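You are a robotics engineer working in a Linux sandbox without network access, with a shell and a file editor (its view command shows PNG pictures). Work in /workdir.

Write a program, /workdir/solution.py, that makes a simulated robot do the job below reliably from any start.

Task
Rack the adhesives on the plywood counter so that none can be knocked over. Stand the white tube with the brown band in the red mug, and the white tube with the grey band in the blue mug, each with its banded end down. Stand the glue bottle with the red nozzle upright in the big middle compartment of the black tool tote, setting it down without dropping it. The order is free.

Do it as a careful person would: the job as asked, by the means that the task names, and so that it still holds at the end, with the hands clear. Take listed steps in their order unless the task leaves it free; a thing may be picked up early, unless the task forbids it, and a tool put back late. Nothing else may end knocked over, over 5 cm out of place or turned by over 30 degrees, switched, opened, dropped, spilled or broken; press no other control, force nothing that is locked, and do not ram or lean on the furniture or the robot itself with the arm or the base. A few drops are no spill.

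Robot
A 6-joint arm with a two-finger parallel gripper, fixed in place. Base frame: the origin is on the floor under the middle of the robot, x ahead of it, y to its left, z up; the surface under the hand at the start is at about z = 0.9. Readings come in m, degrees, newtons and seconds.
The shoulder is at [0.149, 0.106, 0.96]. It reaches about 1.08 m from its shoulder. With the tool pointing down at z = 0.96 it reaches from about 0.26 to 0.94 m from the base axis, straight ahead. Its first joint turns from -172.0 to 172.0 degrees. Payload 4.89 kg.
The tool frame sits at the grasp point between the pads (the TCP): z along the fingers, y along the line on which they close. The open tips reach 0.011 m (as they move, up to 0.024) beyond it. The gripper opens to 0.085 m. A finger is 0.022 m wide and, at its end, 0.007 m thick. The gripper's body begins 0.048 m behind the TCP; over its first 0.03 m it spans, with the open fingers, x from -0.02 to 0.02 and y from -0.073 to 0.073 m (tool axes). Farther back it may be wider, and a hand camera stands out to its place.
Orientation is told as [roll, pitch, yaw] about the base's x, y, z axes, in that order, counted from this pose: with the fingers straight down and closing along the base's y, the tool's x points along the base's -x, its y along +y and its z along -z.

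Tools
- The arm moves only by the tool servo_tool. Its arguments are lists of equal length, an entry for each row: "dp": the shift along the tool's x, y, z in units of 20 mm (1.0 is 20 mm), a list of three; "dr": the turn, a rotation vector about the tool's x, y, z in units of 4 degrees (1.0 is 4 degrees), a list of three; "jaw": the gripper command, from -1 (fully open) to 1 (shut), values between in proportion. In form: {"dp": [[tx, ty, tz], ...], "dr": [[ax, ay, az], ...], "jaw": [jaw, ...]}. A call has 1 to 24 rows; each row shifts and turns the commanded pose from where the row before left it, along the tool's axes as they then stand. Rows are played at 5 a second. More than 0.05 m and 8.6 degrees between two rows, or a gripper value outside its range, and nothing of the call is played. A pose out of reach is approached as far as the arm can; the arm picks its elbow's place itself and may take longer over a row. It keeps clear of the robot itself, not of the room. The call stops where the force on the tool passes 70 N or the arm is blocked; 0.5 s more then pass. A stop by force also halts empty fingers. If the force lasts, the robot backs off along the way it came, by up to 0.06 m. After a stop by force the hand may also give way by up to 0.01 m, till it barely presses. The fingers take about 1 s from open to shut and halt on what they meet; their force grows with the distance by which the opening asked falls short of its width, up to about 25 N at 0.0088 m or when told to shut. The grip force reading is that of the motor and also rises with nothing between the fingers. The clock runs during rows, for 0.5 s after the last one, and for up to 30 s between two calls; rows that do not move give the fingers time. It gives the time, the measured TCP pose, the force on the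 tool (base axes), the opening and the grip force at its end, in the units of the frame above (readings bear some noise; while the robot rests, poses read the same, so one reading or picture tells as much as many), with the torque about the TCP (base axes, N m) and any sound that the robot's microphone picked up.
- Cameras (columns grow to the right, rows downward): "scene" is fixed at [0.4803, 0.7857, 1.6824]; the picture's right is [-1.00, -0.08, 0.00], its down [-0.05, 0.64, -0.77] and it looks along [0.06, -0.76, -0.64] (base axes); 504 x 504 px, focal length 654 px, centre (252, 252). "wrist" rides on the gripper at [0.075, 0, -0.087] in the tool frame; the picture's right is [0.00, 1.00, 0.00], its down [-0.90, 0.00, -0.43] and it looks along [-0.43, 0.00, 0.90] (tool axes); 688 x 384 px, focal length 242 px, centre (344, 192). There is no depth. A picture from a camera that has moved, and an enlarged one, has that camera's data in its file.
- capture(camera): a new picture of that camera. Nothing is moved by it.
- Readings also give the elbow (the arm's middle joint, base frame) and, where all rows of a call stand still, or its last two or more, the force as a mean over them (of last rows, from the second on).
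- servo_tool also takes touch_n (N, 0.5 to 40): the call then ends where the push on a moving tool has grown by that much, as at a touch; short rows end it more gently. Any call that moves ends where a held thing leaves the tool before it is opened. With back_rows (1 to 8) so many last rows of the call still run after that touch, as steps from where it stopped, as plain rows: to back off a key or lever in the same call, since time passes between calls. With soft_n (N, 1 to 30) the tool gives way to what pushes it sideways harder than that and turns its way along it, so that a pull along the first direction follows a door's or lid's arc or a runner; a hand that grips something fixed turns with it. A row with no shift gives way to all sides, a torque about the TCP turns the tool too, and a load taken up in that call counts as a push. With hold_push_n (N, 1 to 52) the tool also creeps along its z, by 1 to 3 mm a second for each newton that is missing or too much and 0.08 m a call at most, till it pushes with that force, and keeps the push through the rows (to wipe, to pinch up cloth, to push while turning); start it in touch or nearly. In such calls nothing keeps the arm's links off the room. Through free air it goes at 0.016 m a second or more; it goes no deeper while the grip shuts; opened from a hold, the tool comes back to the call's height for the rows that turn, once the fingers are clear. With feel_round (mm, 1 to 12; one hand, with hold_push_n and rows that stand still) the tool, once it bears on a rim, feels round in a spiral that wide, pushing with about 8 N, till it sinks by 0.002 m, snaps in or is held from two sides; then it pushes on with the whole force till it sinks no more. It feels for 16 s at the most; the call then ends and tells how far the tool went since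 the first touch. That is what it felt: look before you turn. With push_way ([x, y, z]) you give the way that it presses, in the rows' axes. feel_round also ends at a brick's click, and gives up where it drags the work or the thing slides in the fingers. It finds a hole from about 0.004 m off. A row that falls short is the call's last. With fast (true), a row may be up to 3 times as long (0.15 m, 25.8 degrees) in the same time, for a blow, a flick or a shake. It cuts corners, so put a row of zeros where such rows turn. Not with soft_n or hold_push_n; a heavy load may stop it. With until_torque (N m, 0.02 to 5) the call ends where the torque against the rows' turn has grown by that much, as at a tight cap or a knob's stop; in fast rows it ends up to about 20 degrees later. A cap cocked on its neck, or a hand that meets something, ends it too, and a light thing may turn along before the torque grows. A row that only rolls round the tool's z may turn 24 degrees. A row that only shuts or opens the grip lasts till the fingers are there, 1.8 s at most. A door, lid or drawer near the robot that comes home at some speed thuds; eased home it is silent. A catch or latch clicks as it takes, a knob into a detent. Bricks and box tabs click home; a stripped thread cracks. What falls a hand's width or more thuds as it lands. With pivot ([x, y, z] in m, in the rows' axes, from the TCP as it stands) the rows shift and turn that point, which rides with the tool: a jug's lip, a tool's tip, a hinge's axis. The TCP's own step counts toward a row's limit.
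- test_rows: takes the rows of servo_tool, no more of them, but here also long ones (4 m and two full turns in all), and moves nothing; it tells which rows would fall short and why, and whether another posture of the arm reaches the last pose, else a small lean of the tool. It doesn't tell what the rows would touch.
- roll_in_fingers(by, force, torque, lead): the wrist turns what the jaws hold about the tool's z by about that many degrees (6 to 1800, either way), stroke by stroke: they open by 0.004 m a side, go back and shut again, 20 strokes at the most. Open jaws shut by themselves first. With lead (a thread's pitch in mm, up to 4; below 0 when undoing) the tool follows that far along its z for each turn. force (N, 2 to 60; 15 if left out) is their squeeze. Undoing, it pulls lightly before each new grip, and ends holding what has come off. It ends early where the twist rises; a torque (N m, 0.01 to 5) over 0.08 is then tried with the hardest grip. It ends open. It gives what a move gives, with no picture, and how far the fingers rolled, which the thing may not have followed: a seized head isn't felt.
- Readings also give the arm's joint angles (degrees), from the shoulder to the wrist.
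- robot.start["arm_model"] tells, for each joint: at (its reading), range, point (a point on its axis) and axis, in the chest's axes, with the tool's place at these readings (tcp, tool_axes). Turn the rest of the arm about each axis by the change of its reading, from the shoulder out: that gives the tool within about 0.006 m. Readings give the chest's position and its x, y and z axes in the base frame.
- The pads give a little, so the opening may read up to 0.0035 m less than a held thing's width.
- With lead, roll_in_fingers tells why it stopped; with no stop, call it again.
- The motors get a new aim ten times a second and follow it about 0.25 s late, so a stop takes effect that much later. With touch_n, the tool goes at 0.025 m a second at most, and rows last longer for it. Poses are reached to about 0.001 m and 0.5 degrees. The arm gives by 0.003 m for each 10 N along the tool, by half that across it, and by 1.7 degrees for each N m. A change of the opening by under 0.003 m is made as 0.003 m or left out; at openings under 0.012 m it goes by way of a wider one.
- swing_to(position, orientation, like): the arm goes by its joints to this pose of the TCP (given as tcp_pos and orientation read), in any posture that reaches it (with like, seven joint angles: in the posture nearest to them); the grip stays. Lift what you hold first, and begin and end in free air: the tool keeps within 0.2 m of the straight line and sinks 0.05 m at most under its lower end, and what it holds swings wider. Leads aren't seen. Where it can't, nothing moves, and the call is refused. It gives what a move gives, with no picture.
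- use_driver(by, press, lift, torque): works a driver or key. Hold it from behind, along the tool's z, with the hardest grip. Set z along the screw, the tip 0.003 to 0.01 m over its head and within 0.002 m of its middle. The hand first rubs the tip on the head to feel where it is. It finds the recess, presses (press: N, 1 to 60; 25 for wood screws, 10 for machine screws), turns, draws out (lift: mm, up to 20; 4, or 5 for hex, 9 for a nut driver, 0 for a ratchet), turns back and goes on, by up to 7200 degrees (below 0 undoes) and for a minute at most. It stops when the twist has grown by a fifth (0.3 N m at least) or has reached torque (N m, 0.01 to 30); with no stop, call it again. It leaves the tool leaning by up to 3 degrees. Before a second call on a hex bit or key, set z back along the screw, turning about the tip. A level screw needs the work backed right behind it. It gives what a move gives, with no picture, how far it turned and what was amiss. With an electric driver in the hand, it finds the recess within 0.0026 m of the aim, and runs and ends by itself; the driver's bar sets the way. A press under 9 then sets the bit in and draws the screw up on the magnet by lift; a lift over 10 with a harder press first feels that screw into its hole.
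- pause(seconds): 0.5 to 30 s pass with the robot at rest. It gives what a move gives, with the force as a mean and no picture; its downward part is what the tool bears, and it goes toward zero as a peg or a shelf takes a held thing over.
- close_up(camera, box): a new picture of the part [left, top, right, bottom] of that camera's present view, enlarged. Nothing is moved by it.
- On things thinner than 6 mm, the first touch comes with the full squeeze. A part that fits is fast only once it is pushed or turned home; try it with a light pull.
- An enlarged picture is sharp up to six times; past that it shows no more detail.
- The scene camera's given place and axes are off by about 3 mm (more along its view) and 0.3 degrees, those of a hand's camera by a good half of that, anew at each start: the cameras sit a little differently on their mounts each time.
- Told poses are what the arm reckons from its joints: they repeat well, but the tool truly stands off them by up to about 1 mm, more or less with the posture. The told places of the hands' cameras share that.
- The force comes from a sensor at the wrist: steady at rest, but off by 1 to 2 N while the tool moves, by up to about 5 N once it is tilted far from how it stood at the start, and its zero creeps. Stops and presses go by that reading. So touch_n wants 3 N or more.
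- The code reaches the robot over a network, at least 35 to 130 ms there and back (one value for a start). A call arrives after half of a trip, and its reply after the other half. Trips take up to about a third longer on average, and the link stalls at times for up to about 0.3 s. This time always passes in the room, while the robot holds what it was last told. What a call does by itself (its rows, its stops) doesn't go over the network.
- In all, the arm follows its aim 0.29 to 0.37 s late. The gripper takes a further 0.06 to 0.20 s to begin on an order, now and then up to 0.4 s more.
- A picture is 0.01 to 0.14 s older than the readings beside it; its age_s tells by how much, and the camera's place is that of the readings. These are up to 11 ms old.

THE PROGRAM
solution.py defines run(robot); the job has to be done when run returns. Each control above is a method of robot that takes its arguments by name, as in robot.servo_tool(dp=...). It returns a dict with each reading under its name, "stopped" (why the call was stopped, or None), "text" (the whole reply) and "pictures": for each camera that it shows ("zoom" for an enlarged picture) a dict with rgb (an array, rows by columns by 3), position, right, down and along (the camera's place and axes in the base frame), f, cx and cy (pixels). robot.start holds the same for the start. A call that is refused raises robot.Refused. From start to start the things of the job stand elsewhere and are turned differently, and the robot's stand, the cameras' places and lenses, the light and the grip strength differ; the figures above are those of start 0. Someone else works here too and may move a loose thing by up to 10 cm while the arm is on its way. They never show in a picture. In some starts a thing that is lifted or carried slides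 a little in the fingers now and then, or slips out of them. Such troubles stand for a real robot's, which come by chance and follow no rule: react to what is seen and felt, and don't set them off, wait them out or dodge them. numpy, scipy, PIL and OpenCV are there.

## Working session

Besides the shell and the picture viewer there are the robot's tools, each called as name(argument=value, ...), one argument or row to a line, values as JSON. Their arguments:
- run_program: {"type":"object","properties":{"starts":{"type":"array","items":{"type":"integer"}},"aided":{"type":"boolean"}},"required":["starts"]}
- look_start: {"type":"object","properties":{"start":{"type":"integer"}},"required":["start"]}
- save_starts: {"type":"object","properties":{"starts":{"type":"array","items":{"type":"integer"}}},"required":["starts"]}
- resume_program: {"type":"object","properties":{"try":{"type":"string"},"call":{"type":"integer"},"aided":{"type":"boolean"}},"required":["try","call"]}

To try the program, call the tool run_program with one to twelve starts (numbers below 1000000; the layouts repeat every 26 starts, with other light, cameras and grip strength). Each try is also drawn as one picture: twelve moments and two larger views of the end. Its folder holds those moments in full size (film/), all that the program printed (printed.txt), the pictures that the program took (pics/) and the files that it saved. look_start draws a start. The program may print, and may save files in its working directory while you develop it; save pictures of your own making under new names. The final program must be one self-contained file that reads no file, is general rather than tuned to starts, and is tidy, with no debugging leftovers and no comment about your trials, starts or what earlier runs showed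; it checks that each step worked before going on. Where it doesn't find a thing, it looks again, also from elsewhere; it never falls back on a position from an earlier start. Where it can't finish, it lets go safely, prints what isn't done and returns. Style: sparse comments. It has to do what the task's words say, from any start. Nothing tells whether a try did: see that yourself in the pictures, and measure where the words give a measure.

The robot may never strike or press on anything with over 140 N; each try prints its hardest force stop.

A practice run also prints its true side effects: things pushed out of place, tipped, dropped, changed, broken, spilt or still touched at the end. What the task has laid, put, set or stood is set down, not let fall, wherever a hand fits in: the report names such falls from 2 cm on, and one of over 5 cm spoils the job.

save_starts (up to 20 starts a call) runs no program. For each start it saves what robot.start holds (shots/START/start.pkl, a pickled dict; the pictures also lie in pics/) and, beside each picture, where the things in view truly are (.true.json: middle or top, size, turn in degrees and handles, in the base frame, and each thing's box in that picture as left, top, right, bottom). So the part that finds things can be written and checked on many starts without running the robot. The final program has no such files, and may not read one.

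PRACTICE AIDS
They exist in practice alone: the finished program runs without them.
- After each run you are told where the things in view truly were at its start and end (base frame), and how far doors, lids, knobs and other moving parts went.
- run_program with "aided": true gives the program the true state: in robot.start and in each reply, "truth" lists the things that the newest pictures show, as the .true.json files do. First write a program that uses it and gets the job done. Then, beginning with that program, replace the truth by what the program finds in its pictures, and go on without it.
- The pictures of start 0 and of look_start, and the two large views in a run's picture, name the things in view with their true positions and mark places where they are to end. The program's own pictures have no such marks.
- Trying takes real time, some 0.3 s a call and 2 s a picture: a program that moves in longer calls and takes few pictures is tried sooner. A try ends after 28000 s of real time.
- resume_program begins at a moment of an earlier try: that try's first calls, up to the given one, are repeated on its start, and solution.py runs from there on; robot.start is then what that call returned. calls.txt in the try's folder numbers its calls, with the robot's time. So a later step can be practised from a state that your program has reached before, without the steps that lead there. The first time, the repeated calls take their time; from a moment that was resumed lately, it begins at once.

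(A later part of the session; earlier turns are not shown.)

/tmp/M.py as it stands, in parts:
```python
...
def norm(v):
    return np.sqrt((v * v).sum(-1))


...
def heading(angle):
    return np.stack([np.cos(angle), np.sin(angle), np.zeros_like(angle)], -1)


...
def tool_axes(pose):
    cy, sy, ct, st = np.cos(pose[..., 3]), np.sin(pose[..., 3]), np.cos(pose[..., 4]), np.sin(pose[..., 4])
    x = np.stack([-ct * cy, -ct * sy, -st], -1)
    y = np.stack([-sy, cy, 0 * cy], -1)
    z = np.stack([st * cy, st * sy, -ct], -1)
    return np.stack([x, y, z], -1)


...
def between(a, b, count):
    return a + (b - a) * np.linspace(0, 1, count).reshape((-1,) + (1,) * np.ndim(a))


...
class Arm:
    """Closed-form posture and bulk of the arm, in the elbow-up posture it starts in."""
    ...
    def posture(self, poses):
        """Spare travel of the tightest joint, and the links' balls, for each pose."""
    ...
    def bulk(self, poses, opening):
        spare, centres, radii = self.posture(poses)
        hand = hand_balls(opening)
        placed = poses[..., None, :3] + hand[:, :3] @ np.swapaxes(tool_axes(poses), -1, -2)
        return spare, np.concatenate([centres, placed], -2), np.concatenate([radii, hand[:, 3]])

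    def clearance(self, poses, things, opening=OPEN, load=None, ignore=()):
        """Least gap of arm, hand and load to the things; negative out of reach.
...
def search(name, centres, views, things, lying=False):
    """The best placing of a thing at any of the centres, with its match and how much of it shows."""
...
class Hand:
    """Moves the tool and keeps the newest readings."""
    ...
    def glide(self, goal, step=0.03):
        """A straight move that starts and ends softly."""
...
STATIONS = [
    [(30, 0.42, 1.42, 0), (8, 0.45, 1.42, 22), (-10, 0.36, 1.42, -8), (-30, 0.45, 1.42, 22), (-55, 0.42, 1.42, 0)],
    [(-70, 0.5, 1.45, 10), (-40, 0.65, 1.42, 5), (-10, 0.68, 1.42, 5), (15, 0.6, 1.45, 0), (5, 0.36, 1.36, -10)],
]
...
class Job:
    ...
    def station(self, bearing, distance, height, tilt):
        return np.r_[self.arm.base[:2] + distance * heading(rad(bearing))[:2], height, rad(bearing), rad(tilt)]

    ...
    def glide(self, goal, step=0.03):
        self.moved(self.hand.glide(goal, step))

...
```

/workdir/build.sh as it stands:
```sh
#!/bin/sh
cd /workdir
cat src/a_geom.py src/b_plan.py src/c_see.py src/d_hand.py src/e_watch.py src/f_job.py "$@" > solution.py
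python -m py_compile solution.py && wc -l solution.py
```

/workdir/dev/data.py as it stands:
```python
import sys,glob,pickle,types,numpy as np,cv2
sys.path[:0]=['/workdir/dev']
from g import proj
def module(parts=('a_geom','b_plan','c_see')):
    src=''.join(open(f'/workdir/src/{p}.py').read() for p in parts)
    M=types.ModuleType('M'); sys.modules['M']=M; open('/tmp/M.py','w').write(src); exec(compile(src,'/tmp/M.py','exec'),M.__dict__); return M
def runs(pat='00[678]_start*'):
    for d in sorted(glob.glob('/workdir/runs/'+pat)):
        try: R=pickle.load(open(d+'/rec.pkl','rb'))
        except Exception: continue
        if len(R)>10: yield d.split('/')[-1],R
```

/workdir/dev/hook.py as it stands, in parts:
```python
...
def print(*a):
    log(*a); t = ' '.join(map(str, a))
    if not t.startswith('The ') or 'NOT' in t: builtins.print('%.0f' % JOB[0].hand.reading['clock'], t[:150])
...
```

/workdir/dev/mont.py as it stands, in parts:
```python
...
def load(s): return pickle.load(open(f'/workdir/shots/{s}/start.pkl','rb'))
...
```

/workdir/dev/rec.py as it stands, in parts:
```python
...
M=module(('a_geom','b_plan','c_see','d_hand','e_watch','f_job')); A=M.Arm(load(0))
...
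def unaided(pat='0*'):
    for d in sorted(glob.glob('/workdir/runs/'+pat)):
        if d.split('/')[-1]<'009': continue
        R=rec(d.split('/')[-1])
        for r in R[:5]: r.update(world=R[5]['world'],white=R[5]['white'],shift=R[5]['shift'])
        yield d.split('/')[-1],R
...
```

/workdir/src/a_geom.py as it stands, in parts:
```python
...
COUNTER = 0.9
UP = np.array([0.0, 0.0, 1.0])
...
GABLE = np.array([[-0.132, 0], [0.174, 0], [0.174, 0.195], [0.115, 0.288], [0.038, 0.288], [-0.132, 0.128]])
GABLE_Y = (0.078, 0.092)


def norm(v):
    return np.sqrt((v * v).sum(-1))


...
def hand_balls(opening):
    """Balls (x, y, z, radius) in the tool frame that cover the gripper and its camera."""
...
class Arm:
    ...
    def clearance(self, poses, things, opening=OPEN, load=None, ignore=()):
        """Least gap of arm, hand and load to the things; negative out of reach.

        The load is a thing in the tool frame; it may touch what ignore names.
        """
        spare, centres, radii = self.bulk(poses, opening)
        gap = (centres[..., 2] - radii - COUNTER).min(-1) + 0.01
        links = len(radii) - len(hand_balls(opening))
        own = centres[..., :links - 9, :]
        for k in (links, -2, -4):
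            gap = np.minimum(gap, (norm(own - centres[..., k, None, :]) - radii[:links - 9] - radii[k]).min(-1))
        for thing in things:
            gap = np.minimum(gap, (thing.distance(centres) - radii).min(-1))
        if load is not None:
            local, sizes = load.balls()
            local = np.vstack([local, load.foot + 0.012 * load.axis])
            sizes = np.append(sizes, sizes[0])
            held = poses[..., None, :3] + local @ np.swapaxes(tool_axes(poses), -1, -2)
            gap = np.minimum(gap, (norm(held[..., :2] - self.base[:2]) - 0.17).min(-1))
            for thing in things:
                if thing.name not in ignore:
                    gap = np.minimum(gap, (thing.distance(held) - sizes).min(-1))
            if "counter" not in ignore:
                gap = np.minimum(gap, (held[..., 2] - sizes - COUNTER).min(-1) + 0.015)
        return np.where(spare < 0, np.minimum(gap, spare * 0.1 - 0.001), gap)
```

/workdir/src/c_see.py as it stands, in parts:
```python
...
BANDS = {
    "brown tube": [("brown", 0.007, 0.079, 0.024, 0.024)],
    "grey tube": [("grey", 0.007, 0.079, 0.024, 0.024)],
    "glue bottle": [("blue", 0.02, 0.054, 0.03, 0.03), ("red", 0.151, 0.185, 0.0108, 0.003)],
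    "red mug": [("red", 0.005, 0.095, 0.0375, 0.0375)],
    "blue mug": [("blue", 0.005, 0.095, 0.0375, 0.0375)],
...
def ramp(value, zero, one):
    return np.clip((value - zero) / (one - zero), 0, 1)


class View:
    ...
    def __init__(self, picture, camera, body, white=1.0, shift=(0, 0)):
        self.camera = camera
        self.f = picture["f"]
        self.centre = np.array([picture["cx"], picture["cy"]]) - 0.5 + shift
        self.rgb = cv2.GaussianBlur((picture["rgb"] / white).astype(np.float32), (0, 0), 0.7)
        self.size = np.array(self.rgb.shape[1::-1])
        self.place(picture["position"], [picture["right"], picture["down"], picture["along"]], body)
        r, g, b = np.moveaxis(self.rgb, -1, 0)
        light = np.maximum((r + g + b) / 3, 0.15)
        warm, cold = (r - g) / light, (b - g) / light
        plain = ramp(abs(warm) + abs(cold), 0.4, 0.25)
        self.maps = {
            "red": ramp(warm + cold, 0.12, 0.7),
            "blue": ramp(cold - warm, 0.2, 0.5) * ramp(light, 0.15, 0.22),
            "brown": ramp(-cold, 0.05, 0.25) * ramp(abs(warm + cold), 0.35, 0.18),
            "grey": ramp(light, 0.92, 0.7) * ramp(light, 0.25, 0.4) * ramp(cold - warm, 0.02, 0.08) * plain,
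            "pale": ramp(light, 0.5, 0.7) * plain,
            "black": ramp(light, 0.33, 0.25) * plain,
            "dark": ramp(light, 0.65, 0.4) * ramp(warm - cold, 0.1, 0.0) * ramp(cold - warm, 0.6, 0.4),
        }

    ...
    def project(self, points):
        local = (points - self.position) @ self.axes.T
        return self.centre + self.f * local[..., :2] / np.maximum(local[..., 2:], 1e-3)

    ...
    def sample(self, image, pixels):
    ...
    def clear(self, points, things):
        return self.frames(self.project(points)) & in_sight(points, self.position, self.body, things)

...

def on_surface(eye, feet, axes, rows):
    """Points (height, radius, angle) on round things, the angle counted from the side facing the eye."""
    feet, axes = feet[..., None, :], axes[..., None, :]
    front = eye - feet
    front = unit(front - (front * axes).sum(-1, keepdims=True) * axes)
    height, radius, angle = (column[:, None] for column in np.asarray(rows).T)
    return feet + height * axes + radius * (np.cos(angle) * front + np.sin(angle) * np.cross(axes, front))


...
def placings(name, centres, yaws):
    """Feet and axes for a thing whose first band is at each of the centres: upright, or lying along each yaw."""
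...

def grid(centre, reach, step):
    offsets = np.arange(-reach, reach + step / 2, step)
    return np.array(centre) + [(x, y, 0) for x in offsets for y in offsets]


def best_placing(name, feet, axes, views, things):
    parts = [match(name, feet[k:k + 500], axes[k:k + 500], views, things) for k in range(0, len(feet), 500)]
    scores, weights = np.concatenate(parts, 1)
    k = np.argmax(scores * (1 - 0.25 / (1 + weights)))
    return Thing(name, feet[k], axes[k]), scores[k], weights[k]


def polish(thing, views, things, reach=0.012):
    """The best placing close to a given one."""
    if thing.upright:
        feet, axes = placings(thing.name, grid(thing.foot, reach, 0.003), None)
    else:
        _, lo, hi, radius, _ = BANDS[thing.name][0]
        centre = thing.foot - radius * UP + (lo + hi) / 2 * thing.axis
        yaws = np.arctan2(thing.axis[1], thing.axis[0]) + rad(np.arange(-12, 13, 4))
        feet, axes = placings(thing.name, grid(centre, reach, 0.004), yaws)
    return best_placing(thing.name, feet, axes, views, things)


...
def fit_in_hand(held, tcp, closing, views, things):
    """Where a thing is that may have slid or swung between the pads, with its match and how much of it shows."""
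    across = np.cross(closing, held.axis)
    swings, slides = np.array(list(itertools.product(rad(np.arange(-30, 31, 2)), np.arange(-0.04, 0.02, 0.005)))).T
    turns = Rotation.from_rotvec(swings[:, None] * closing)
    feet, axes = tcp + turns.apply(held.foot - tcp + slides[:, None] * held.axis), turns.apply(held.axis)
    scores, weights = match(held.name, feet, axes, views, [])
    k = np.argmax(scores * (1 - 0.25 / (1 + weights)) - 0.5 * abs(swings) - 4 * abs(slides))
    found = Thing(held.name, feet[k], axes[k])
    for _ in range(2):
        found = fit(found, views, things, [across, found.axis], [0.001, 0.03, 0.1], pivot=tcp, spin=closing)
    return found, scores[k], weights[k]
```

```bash
cd /workdir && cat > dev/probe.py <<'EOF'


def run(robot):
    import pickle
    H = Hand(robot); A = Arm(robot.start)
    def test(poses):
        at, axes, dp, dr = H.pose[:3], H.axes, [], []
        for pose in poses:
            to = tool_axes(pose)
            dp.append(((pose[:3] - at) @ axes / 0.02).tolist())
            dr.append((Rotation.from_matrix(axes.T @ to).as_rotvec(degrees=True) / 4).tolist())
            at, axes = pose[:3], to
        return robot.test_rows(dp=dp, dr=dr, jaw=[-1] * len(dp))
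    H.glide(np.r_[0.55, 0, 1.38, 0, 0])
    rng = np.random.default_rng(0); out = []
    while len(out) < 260:
        b = rng.uniform(-1.5, 1.5); r = rng.uniform(0.2, 0.6)
        g = np.r_[A.base[:2] + r * heading(b)[:2], rng.uniform(0.98, 1.5), b + rng.uniform(-1.2, 1.2), rng.uniform(-0.5, 1.1)]
        b0 = np.r_[A.base[:2] + 0.55 * heading(b)[:2], 1.3, b, 0]
        path = np.concatenate([between(H.pose, b0, 5)[1:], between(b0, g, 21)[1:]])
        if A.clearance(path, []).min() < 0.005: continue
        out.append((path, test(path)['text']))
    pickle.dump(out, open('probe.pkl', 'wb'))
    print(sum('short' in t and 'body' in t for _, t in out), out[0][1])
EOF
./build.sh dev/probe.py
```

```text
1322 solution.py
```

run_program(
  starts=[0],
  aided=true,
)

```text
start 0: the program ran to its end; ended at 26 s after 261 calls; force stops 0; side effects: none; picture: runs/012_start0/film.png
truly, at the start (base frame, m): panel bond cartridge middle [0.514, -0.104, 1.014], turned 76.0 degrees; mug middle [0.341, -0.086, 0.947], turned -152.0 degrees; silicone cartridge middle [0.549, -0.207, 1.014], turned -28.0 degrees; mug middle [0.581, 0.153, 0.947], turned -51.0 degrees; glue bottle middle [0.763, -0.203, 0.992], turned -5.0 degrees
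truly, at the end (base frame, m): panel bond cartridge middle [0.514, -0.104, 1.014], turned 76.0 degrees; mug middle [0.341, -0.086, 0.947], turned -152.0 degrees; silicone cartridge middle [0.549, -0.207, 1.014], turned -28.0 degrees; mug middle [0.581, 0.153, 0.947], turned -51.0 degrees; glue bottle middle [0.763, -0.203, 0.992], turned -5.0 degrees
34 every row is in reach
```

```bash
cd /workdir/dev && cat > mast.py <<'EOF'
from rec import *
import re
D=pickle.load(open('/workdir/runs/012_start0/probe.pkl','rb'))
free=[];hit=[]
for path,t in D:
    m=re.search(r'row (\d+): (.*?);',t)
    k=int(m.group(1))-1 if m else len(path)
    free+=list(path[:k])
    if m:
        sp,c,r=A.posture(path[k])
        print(k,path[k][:3],np.degrees(path[k][3:]).round(),'elbow',c[8],m.group(2)[:40]) if len(hit)<40 else 0
        hit.append(path[k])
free=np.array(free);hit=np.array(hit)
_,cf,r=A.bulk(free,0.085);_,ch,_=A.bulk(hit,0.085)
best=[]
for x in np.arange(-0.3,0.0,0.01):
  for y in np.arange(-0.1,0.11,0.02):
    df=(M.norm(cf[...,:2]-[x,y])-r).min(1); dh=(M.norm(ch[...,:2]-[x,y])-r).min(1)
    R=np.percentile(df,0.1); best.append(((dh<R+0.01).sum(),x,y,R,np.sort(dh)[-8:]))
for b in sorted(best,key=lambda b:-b[0])[:6]: print(b)
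EOF
python mast.py
```

```text
15 [0.219 0.459 1.336] [75. 34.] elbow [-0.105 -0.031  1.363] the arm would meet the robot's body
14 [0.269 0.291 1.369] [19. 21.] elbow [-0.133 -0.02   1.351] the arm would meet the robot's body
12 [0.229 0.399 1.302] [41. 21.] elbow [-0.102 -0.042  1.363] the arm would meet the robot's body
14 [0.137 0.383 1.402] [108.  26.] elbow [-0.109 -0.019  1.362] the arm would meet the robot's body
10 [0.202 0.422 1.201] [51. 18.] elbow [-0.099 -0.05   1.364] the arm would meet the robot's body
19 [0.139 0.324 1.257] [ 24. -11.] elbow [-0.097 -0.028  1.367] the arm would meet the robot's body
21 [0.145 0.277 1.288] [ 97. -15.] elbow [-0.097 -0.047  1.365] the arm would meet the robot's body
16 [0.099 0.389 1.373] [55. 16.] elbow [-0.08  -0.071  1.367] the arm would meet the robot's body
18 [0.158 0.493 1.442] [86. 46.] elbow [-0.095 -0.032  1.367] the arm would meet the robot's body
22 [ 0.223 -0.185  1.268] [-89. -21.] elbow [0.143 0.165 1.356] the arm would meet the robot's body
17 [0.184 0.419 1.402] [70. 28.] elbow [-0.1   -0.036  1.365] the arm would meet the robot's body
23 [0.375 0.263 1.221] [ 2. 41.] elbow [-0.163 -0.023  1.335] the arm would meet the robot's body
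13 [0.213 0.359 1.142] [53.  4.] elbow [-0.111 -0.035  1.361] the arm would meet the robot's body
12 [0.125 0.454 1.176] [92. 17.] elbow [-0.088 -0.056  1.367] the arm would meet the robot's body
16 [0.251 0.424 1.331] [61. 29.] elbow [-0.107 -0.024  1.363] the arm would meet the robot's body
19 [0.169 0.433 1.427] [58. 33.] elbow [-0.089 -0.052  1.367] the arm would meet the robot's body
14 [0.24  0.329 1.234] [36.  3.] elbow [-0.112 -0.015  1.361] the arm would meet the robot's body
20 [0.235 0.305 1.146] [ 8. -4.] elbow [-0.124 -0.012  1.356] the arm would meet the robot's body
11 [0.197 0.412 1.192] [98. 13.] elbow [-0.099 -0.026  1.366] the arm would meet the robot's body
16 [0.259 0.337 1.41 ] [25. 27.] elbow [-0.108 -0.028  1.362] the arm would meet the robot's body
12 [ 0.255 -0.393  1.36 ] [-75.   7.] elbow [0.153 0.06  1.383] the arm would meet the robot's body
23 [ 0.221 -0.156  1.293] [-93. -24.] elbow [0.145 0.17  1.353] the arm would meet the robot's body
9 [ 0.219 -0.455  1.304] [-80.  11.] elbow [0.158 0.052 1.382] the arm would meet the robot's body
16 [ 0.251 -0.398  1.356] [-46.   3.] elbow [0.156 0.037 1.384] the arm would meet the robot's body
14 [0.132 0.449 1.24 ] [88. 19.] elbow [-0.093 -0.058  1.365] the arm would meet the robot's body
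20 [0.221 0.424 1.428] [59. 36.] elbow [-0.102 -0.032  1.364] the arm would meet the robot's body
11 [0.092 0.421 1.319] [108.  21.] elbow [-0.1   -0.063  1.361] the arm would meet the robot's body
18 [0.212 0.442 1.098] [76. 21.] elbow [-0.096 -0.028  1.367] the arm would meet the robot's body
13 [0.129 0.369 1.16 ] [92. -4.] elbow [-0.086 -0.054  1.368] the arm would meet the robot's body
17 [0.325 0.287 1.409] [17. 37.] elbow [-0.147 -0.017  1.344] the arm would meet the robot's body
14 [0.23  0.388 1.139] [97. 13.] elbow [-0.11  -0.016  1.362] the arm would meet the robot's body
13 [0.189 0.385 1.185] [95.  6.] elbow [-0.101 -0.034  1.365] the arm would meet the robot's body
14 [0.164 0.463 1.164] [97. 23.] elbow [-0.097 -0.038  1.366] the arm would meet the robot's body
15 [0.212 0.453 1.142] [52. 26.] elbow [-0.092 -0.048  1.367] the arm would meet the robot's body
(np.int64(27), np.float64(-0.04999999999999977), np.float64(-0.1), np.float64(-0.041007701933426115), array([-0.032, -0.023, -0.011,  0.078,  0.082,  0.083,  0.084,  0.086]))
(np.int64(26), np.float64(-0.0799999999999998), np.float64(-0.06), np.float64(-0.05018589859704905), array([-0.039, -0.025, -0.025,  0.097,  0.106,  0.106,  0.109,  0.109]))
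(np.int64(26), np.float64(-0.03999999999999976), np.float64(-0.1), np.float64(-0.04397370354700867), array([-0.031, -0.013, -0.006,  0.068,  0.072,  0.073,  0.074,  0.077]))
(np.int64(25), np.float64(-0.059999999999999776), np.float64(-0.08), np.float64(-0.050631211778111994), array([-0.04 , -0.034, -0.029,  0.087,  0.09 ,  0.092,  0.092,  0.094]))
(np.int64(24), np.float64(-0.059999999999999776), np.float64(-0.1), np.float64(-0.03912157281579367), array([-0.025, -0.024, -0.014,  0.087,  0.092,  0.093,  0.094,  0.096]))
(np.int64(24), np.float64(-0.02999999999999975), np.float64(-0.1), np.float64(-0.04784262008777256), array([-0.021, -0.003,  0.001,  0.058,  0.062,  0.063,  0.064,  0.067]))
```

```bash
cd /workdir && python - <<'EOF'
import cv2,glob,numpy as np
fs=[sorted(glob.glob('runs/%s/film/*.png'%r))[k] for r,k in (('009_start21',0),('009_start21',8),('010_start104',11),('010_start107',8))]
ims=[cv2.resize(cv2.imread(f),(600,600)) for f in fs]
cv2.imwrite('dev/a.png',np.vstack([np.hstack(ims[:2]),np.hstack(ims[2:])]))
EOF
```

```text
(no output)
```

View /workdir/dev/a.png

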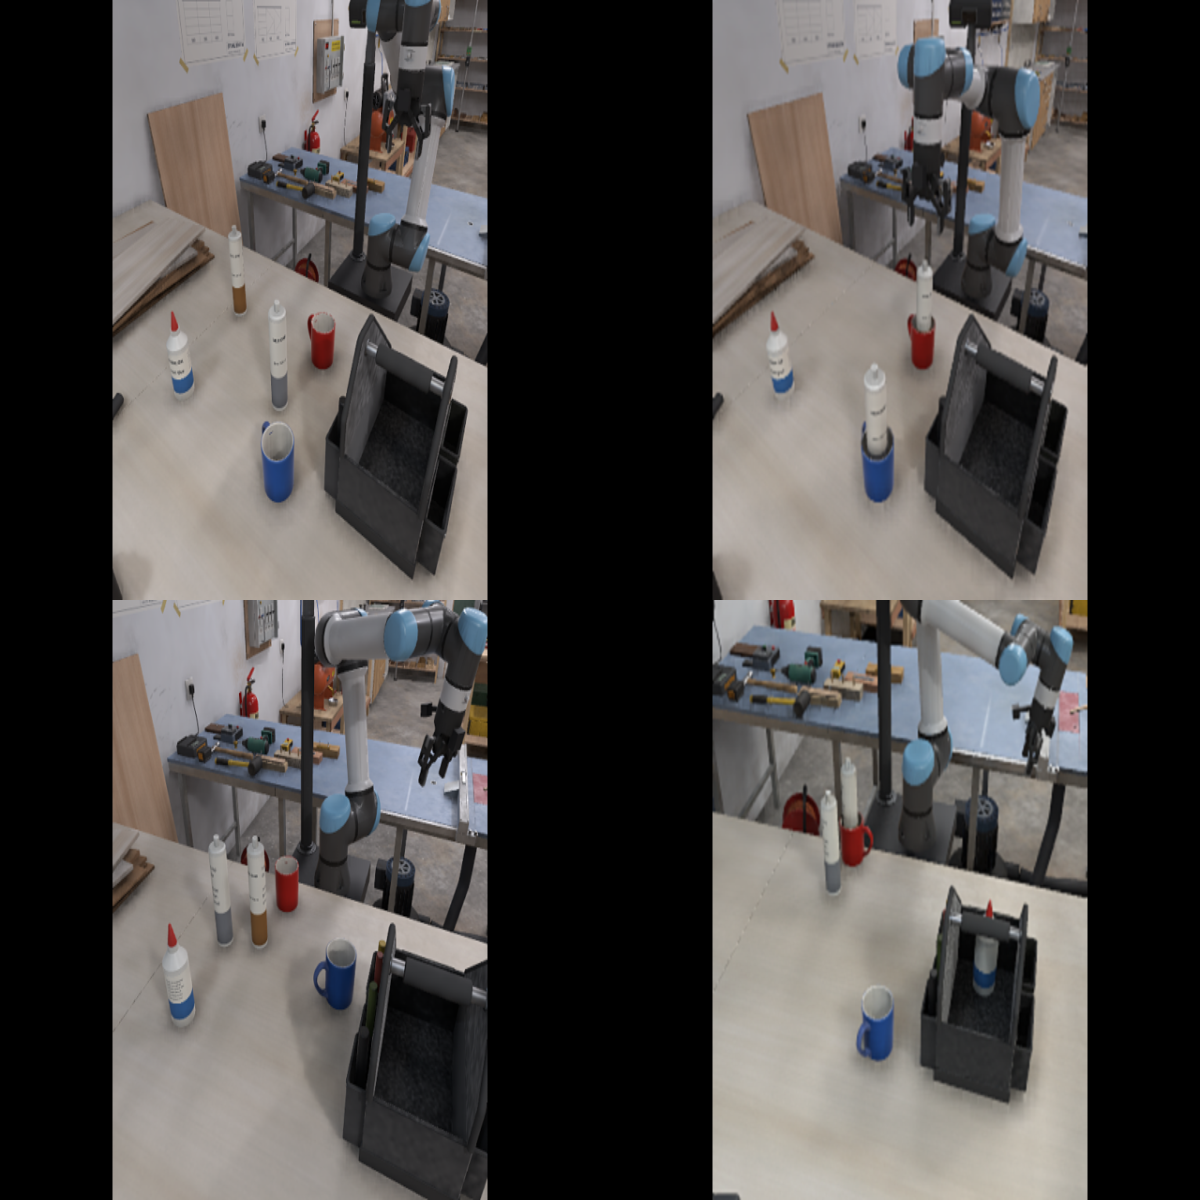

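```bash
cd /workdir/dev && cat > mast.py <<'EOF'
from rec import *
import re
D=pickle.load(open('/workdir/runs/012_start0/probe.pkl','rb'))
free=[];hit=[]
for path,t in D:
    m=re.search(r'row (\d+): (.*?);',t)
    k=int(m.group(1))-1 if m else len(path)
    free+=list(path[:k])
    if m: hit.append(path[k])
free=np.array(free);hit=np.array(hit); L=hit[:,1]>0
_,cf,r=A.bulk(free,0.085);_,ch,_=A.bulk(hit,0.085)
best=[]
for x in np.arange(-0.2,0.05,0.01):
  for y in np.arange(-0.24,-0.08,0.01):
    df=(M.norm(cf[...,:2]-[x,y])-r).min(1); dh=(M.norm(ch[L][...,:2]-[x,y])-r).min(1)
    best.append((round(dh.max()-df.min(),3),round(x,2),round(y,2),df.min(),dh.max()))
for b in sorted(best)[:5]: print(np.array(b))
best=[]
for x in np.arange(-0.1,0.2,0.02):
 for y in np.arange(-0.24,-0.08,0.02):
  for z in np.arange(1.45,1.8,0.03):
    df=(M.norm(cf-[x,y,z])-r).min(1); dh=(M.norm(ch[~L]-[x,y,z])-r).min(1)
    best.append((round(dh.max()-df.min(),3),x,y,z,df.min(),dh.max()))
for b in sorted(best)[:8]: print(np.array(b))
EOF
python mast.py
```

```text
[ 0.    -0.05  -0.21   0.056  0.057]
[-0.    -0.05  -0.2    0.047  0.047]
[ 0.    -0.05  -0.19   0.037  0.038]
[ 0.001 -0.05  -0.22   0.066  0.066]
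[ 0.002 -0.05  -0.23   0.074  0.076]
[ 0.002  0.02  -0.12   1.48   0.021  0.023]
[ 0.004  0.    -0.12   1.48   0.036  0.04 ]
[ 0.005  0.04  -0.12   1.48   0.002  0.007]
[ 0.006  0.04  -0.18   1.51   0.004  0.01 ]
[ 0.009 -0.02  -0.12   1.48   0.05   0.059]
[ 0.009  0.02  -0.1    1.48   0.012  0.021]
[ 0.009  0.04  -0.1    1.48  -0.002  0.006]
[ 0.01  -0.02  -0.14   1.48   0.054  0.064]
```

```bash
cd /workdir && python - <<'EOF'
s=open('src/a_geom.py').read()
s=s.replace('''GABLE_Y = (0.078, 0.092)
''','''GABLE_Y = (0.078, 0.092)

# The robot's own mast and the head on it: place and radius.
MAST = np.array([-0.05, -0.19]), 0.035
HEAD = np.array([-0.01, -0.17, 1.55]), 0.07
''')
s=s.replace('''        links = len(radii) - len(hand_balls(opening))
''','''        for place, radius in (MAST, HEAD):
            gap = np.minimum(gap, (norm(centres[..., :len(place)] - place) - radii).min(-1) - radius)
        links = len(radii) - len(hand_balls(opening))
''')
open('src/a_geom.py','w').write(s)

s=open('src/c_see.py').read()
s=s.replace('''        self.maps = {
''','''        sunk = light / cv2.morphologyEx(light, cv2.MORPH_CLOSE, np.ones((15, 15)))
        grey = np.maximum(ramp(light, 0.92, 0.7) * ramp(cold - warm, 0.02, 0.08),
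                          ramp(sunk, 0.85, 0.72) * ramp(cold - warm, -0.05, 0.01))
        self.maps = {
''').replace('''            "grey": ramp(light, 0.92, 0.7) * ramp(light, 0.25, 0.4) * ramp(cold - warm, 0.02, 0.08) * plain,
''','''            "grey": grey * ramp(light, 0.25, 0.36) * plain,
            "wood": ramp(light, 0.6, 0.75) * ramp(abs(warm) + abs(cold), 0.16, 0.1),
''')
s=s.replace('''def on_surface(''','''def counter_outline(views, centre):
    """The corners of the counter, as the hull of the largest patch that has its colour."""
    spots = grid(centre, 1.2, 0.02)
    shown = np.array([view.clear(spots, []) for view in views])
    wood = np.array([view.sample(view.maps["wood"], view.project(spots)) for view in views])
    cells = ((wood * shown).sum(0) > 0.6 * shown.sum(0) + 0.1).reshape(121, 121).astype(np.uint8)
    labels = cv2.connectedComponents(cv2.morphologyEx(cells, cv2.MORPH_OPEN, np.ones((3, 3))))[1].ravel()
    patch = spots[labels == 1 + np.argmax(np.bincount(labels, minlength=2)[1:])]
    return cv2.convexHull(patch[:, :2].astype(np.float32))


def on_surface(''')
s=s.replace('''def grid(centre, reach, step):''','''def centre_of(thing):
    """The place on the counter under a thing's first band."""
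    _, lo, hi, _, _ = BANDS[thing.name][0]
    return np.append((thing.foot + (lo + hi) / 2 * thing.axis)[:2], COUNTER)


def grid(centre, reach, step):''')
s=s.replace('''        _, lo, hi, radius, _ = BANDS[thing.name][0]
        centre = thing.foot - radius * UP + (lo + hi) / 2 * thing.axis
''','').replace("placings(thing.name, grid(centre, reach, 0.004), yaws)","placings(thing.name, grid(centre_of(thing), reach, 0.004), yaws)")
s=s.replace('''def best_placing(''','''def strength(score, weight):
    return score * (1 - 0.4 / (1 + weight))


def best_placing(''').replace("k = np.argmax(scores * (1 - 0.25 / (1 + weights)))","k = np.argmax(strength(scores, weights))").replace("scores * (1 - 0.25 / (1 + weights)) - 0.5","strength(scores, weights) - 0.5")
open('src/c_see.py','w').write(s)
EOF
cd dev && python grey.py | head -24; python - <<'EOF'
from rec import *
import re
D=pickle.load(open('/workdir/runs/012_start0/probe.pkl','rb'))
free=[];hit=[]
for path,t in D:
    m=re.search(r'row (\d+): (.*?);',t)
    k=int(m.group(1))-1 if m else len(path)
    free+=list(path[:k])
    if m: hit.append(path[k])
print(np.sort(A.clearance(np.array(free),[]))[:10],np.sort(A.clearance(np.array(hit),[]))[-10:])
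j=M.Job.__new__(M.Job); j.arm=A
for S in M.STATIONS: print(A.clearance(np.array([j.station(*s) for s in S]),[]))
EOF
```

```text
[-0.041 -0.04  -0.037 -0.035 -0.032 -0.028 -0.028 -0.028 -0.023 -0.023] [-0.     0.     0.     0.001  0.001  0.001  0.001  0.001  0.002  0.003]
[0.09  0.104 0.07  0.058 0.013]
[-0.015 -0.045 -0.055 -0.053  0.083]Traceback (most recent call last):
  File "/workdir/dev/grey.py", line 4, in <module>
    for name,R in everything():
                  ~~~~~~~~~~^^
  File "/workdir/dev/rec.py", line 32, in everything
    yield from aided(); yield from unaided()
                        ^^^^^^^^^^^^^^^^^^^^
  File "/workdir/dev/rec.py", line 28, in unaided
    R=rec(d.split('/')[-1])
  File "/workdir/dev/rec.py", line 5, in rec
    def rec(run): return pickle.load(open(glob.glob('/workdir/runs/'+run)[0]+'/rec.pkl','rb'))
                                     ~~~~^^^^^^^^^^^^^^^^^^^^^^^^^^^^^^^^^^^^^^^^^^^^^^^^^^^^
FileNotFoundError: [Errno 2] No such file or directory: '/workdir/runs/011_start104/rec.pkl'
```

```bash
cd /workdir && sed -i 's/HEAD = np.array(\[-0.01, -0.17, 1.55\]), 0.07/HEAD = np.array([-0.02, -0.14, 1.48]), 0.055/' src/a_geom.py && cd dev && sed -i "s/if d.split('\/')\[-1\]<'009': continue/if d.split('\/')[-1]<'009' or not glob.glob(d+'\/rec.pkl'): continue/" rec.py && python grey.py | head -24; python - <<'EOF'
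from rec import *
import re
D=pickle.load(open('/workdir/runs/012_start0/probe.pkl','rb'))
free=[];hit=[]
for path,t in D:
    m=re.search(r'row (\d+): (.*?);',t)
    k=int(m.group(1))-1 if m else len(path)
    free+=list(path[:k])
    if m: hit.append(path[k])
print(np.sort(A.clearance(np.array(free),[]))[:10],np.sort(A.clearance(np.array(hit),[]))[-10:])
j=M.Job.__new__(M.Job); j.arm=A
for S in M.STATIONS[:1]+[[(-65,.48,1.33,15),(-40,.58,1.33,15),(-12,.6,1.33,15),(15,.55,1.35,10),(20,.38,1.33,-10),(-55,.44,1.38,0),(-50,.44,1.4,0)]]: print(A.clearance(np.array([j.station(*s) for s in S]),[]),np.degrees(A.posture(np.array([j.station(*s) for s in S]))[0]))
EOF
```

```text
w light blue in out body pale ring
0.32 008_start18 5 wrist [0.78 0.39 0.09 0.71 0.   0.18 0.   0.63]
0.32 008_start14 1 wrist [0.63 0.65 0.03 0.42 0.06 1.   1.   0.96]
0.49 010_start110 5 wrist [0.97 0.38 0.1  0.91 0.08 0.66 0.59 0.51]
0.49 008_start2 8 wrist [0.84 0.32 0.08 0.53 0.03 0.79 0.76 0.65]
0.51 007_start8 3 wrist [1.   0.47 0.08 0.95 0.02 0.45 0.5  0.81]
0.52 010_start110 2 wrist [1.   0.46 0.11 1.   0.05 0.55 0.5  0.73]
0.54 008_start2 8 scene [0.96 0.35 0.1  0.58 0.   0.98 1.   0.63]
0.56 007_start3 7 wrist [1.   0.61 0.06 0.61 0.02 0.8  1.   0.93]
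0.56 010_start110 6 wrist [1.   0.4  0.08 0.96 0.12 0.14 0.   0.52]
0.57 010_start110 9 wrist [0.96 0.41 0.09 0.93 0.08 0.15 0.   0.42]
0.58 010_start110 13 wrist [0.66 0.36 0.12 0.64 0.15 0.7  0.74 0.76]
0.60 010_start23 5 scene [1.   0.48 0.1  0.66 0.   0.88 1.   0.72]
0.60 010_start23 8 scene [1.   0.47 0.09 0.66 0.   0.84 1.   0.72]
0.60 010_start106 17 wrist [0.73 0.51 0.05 0.68 0.   0.85 1.   0.82]
0.60 010_start23 4 scene [1.   0.51 0.1  0.66 0.   0.96 1.   0.73]
0.60 010_start23 1 scene [1.   0.54 0.1  0.67 0.   0.98 1.   0.76]
0.61 007_start6 6 wrist [0.8  0.41 0.1  0.74 0.03 0.18 0.   0.41]
0.61 009_start20 8 wrist [1.   0.44 0.07 0.81 0.   0.67 0.78 0.86]
0.62 007_start6 9 wrist [0.78 0.41 0.11 0.72 0.14 0.8  0.8  0.83]
0.64 007_start4 7 wrist [0.6  0.5  0.08 0.92 0.08 0.44 0.   0.86]
0.65 010_start110 12 wrist [0.76 0.49 0.1  0.68 0.05 0.88 0.85 0.88]
0.66 007_start5 11 wrist [0.73 0.51 0.1  0.69 0.   0.14 0.   0.59]
0.67 008_start19 4 wrist [0.8  0.47 0.07 0.75 0.   0.14 0.   0.37]
[-0.001  0.001  0.001  0.001  0.001  0.001  0.001  0.002  0.002  0.002] [0.    0.001 0.001 0.001 0.002 0.003 0.004 0.004 0.008 0.009]
[0.081 0.069 0.068 0.058 0.025] [30.143 48.512 30.19  43.098 21.389]
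[0.004 0.058 0.084 0.094 0.056 0.027 0.038] [11.267 39.984 45.355 42.675 51.864 22.263 27.263]
```

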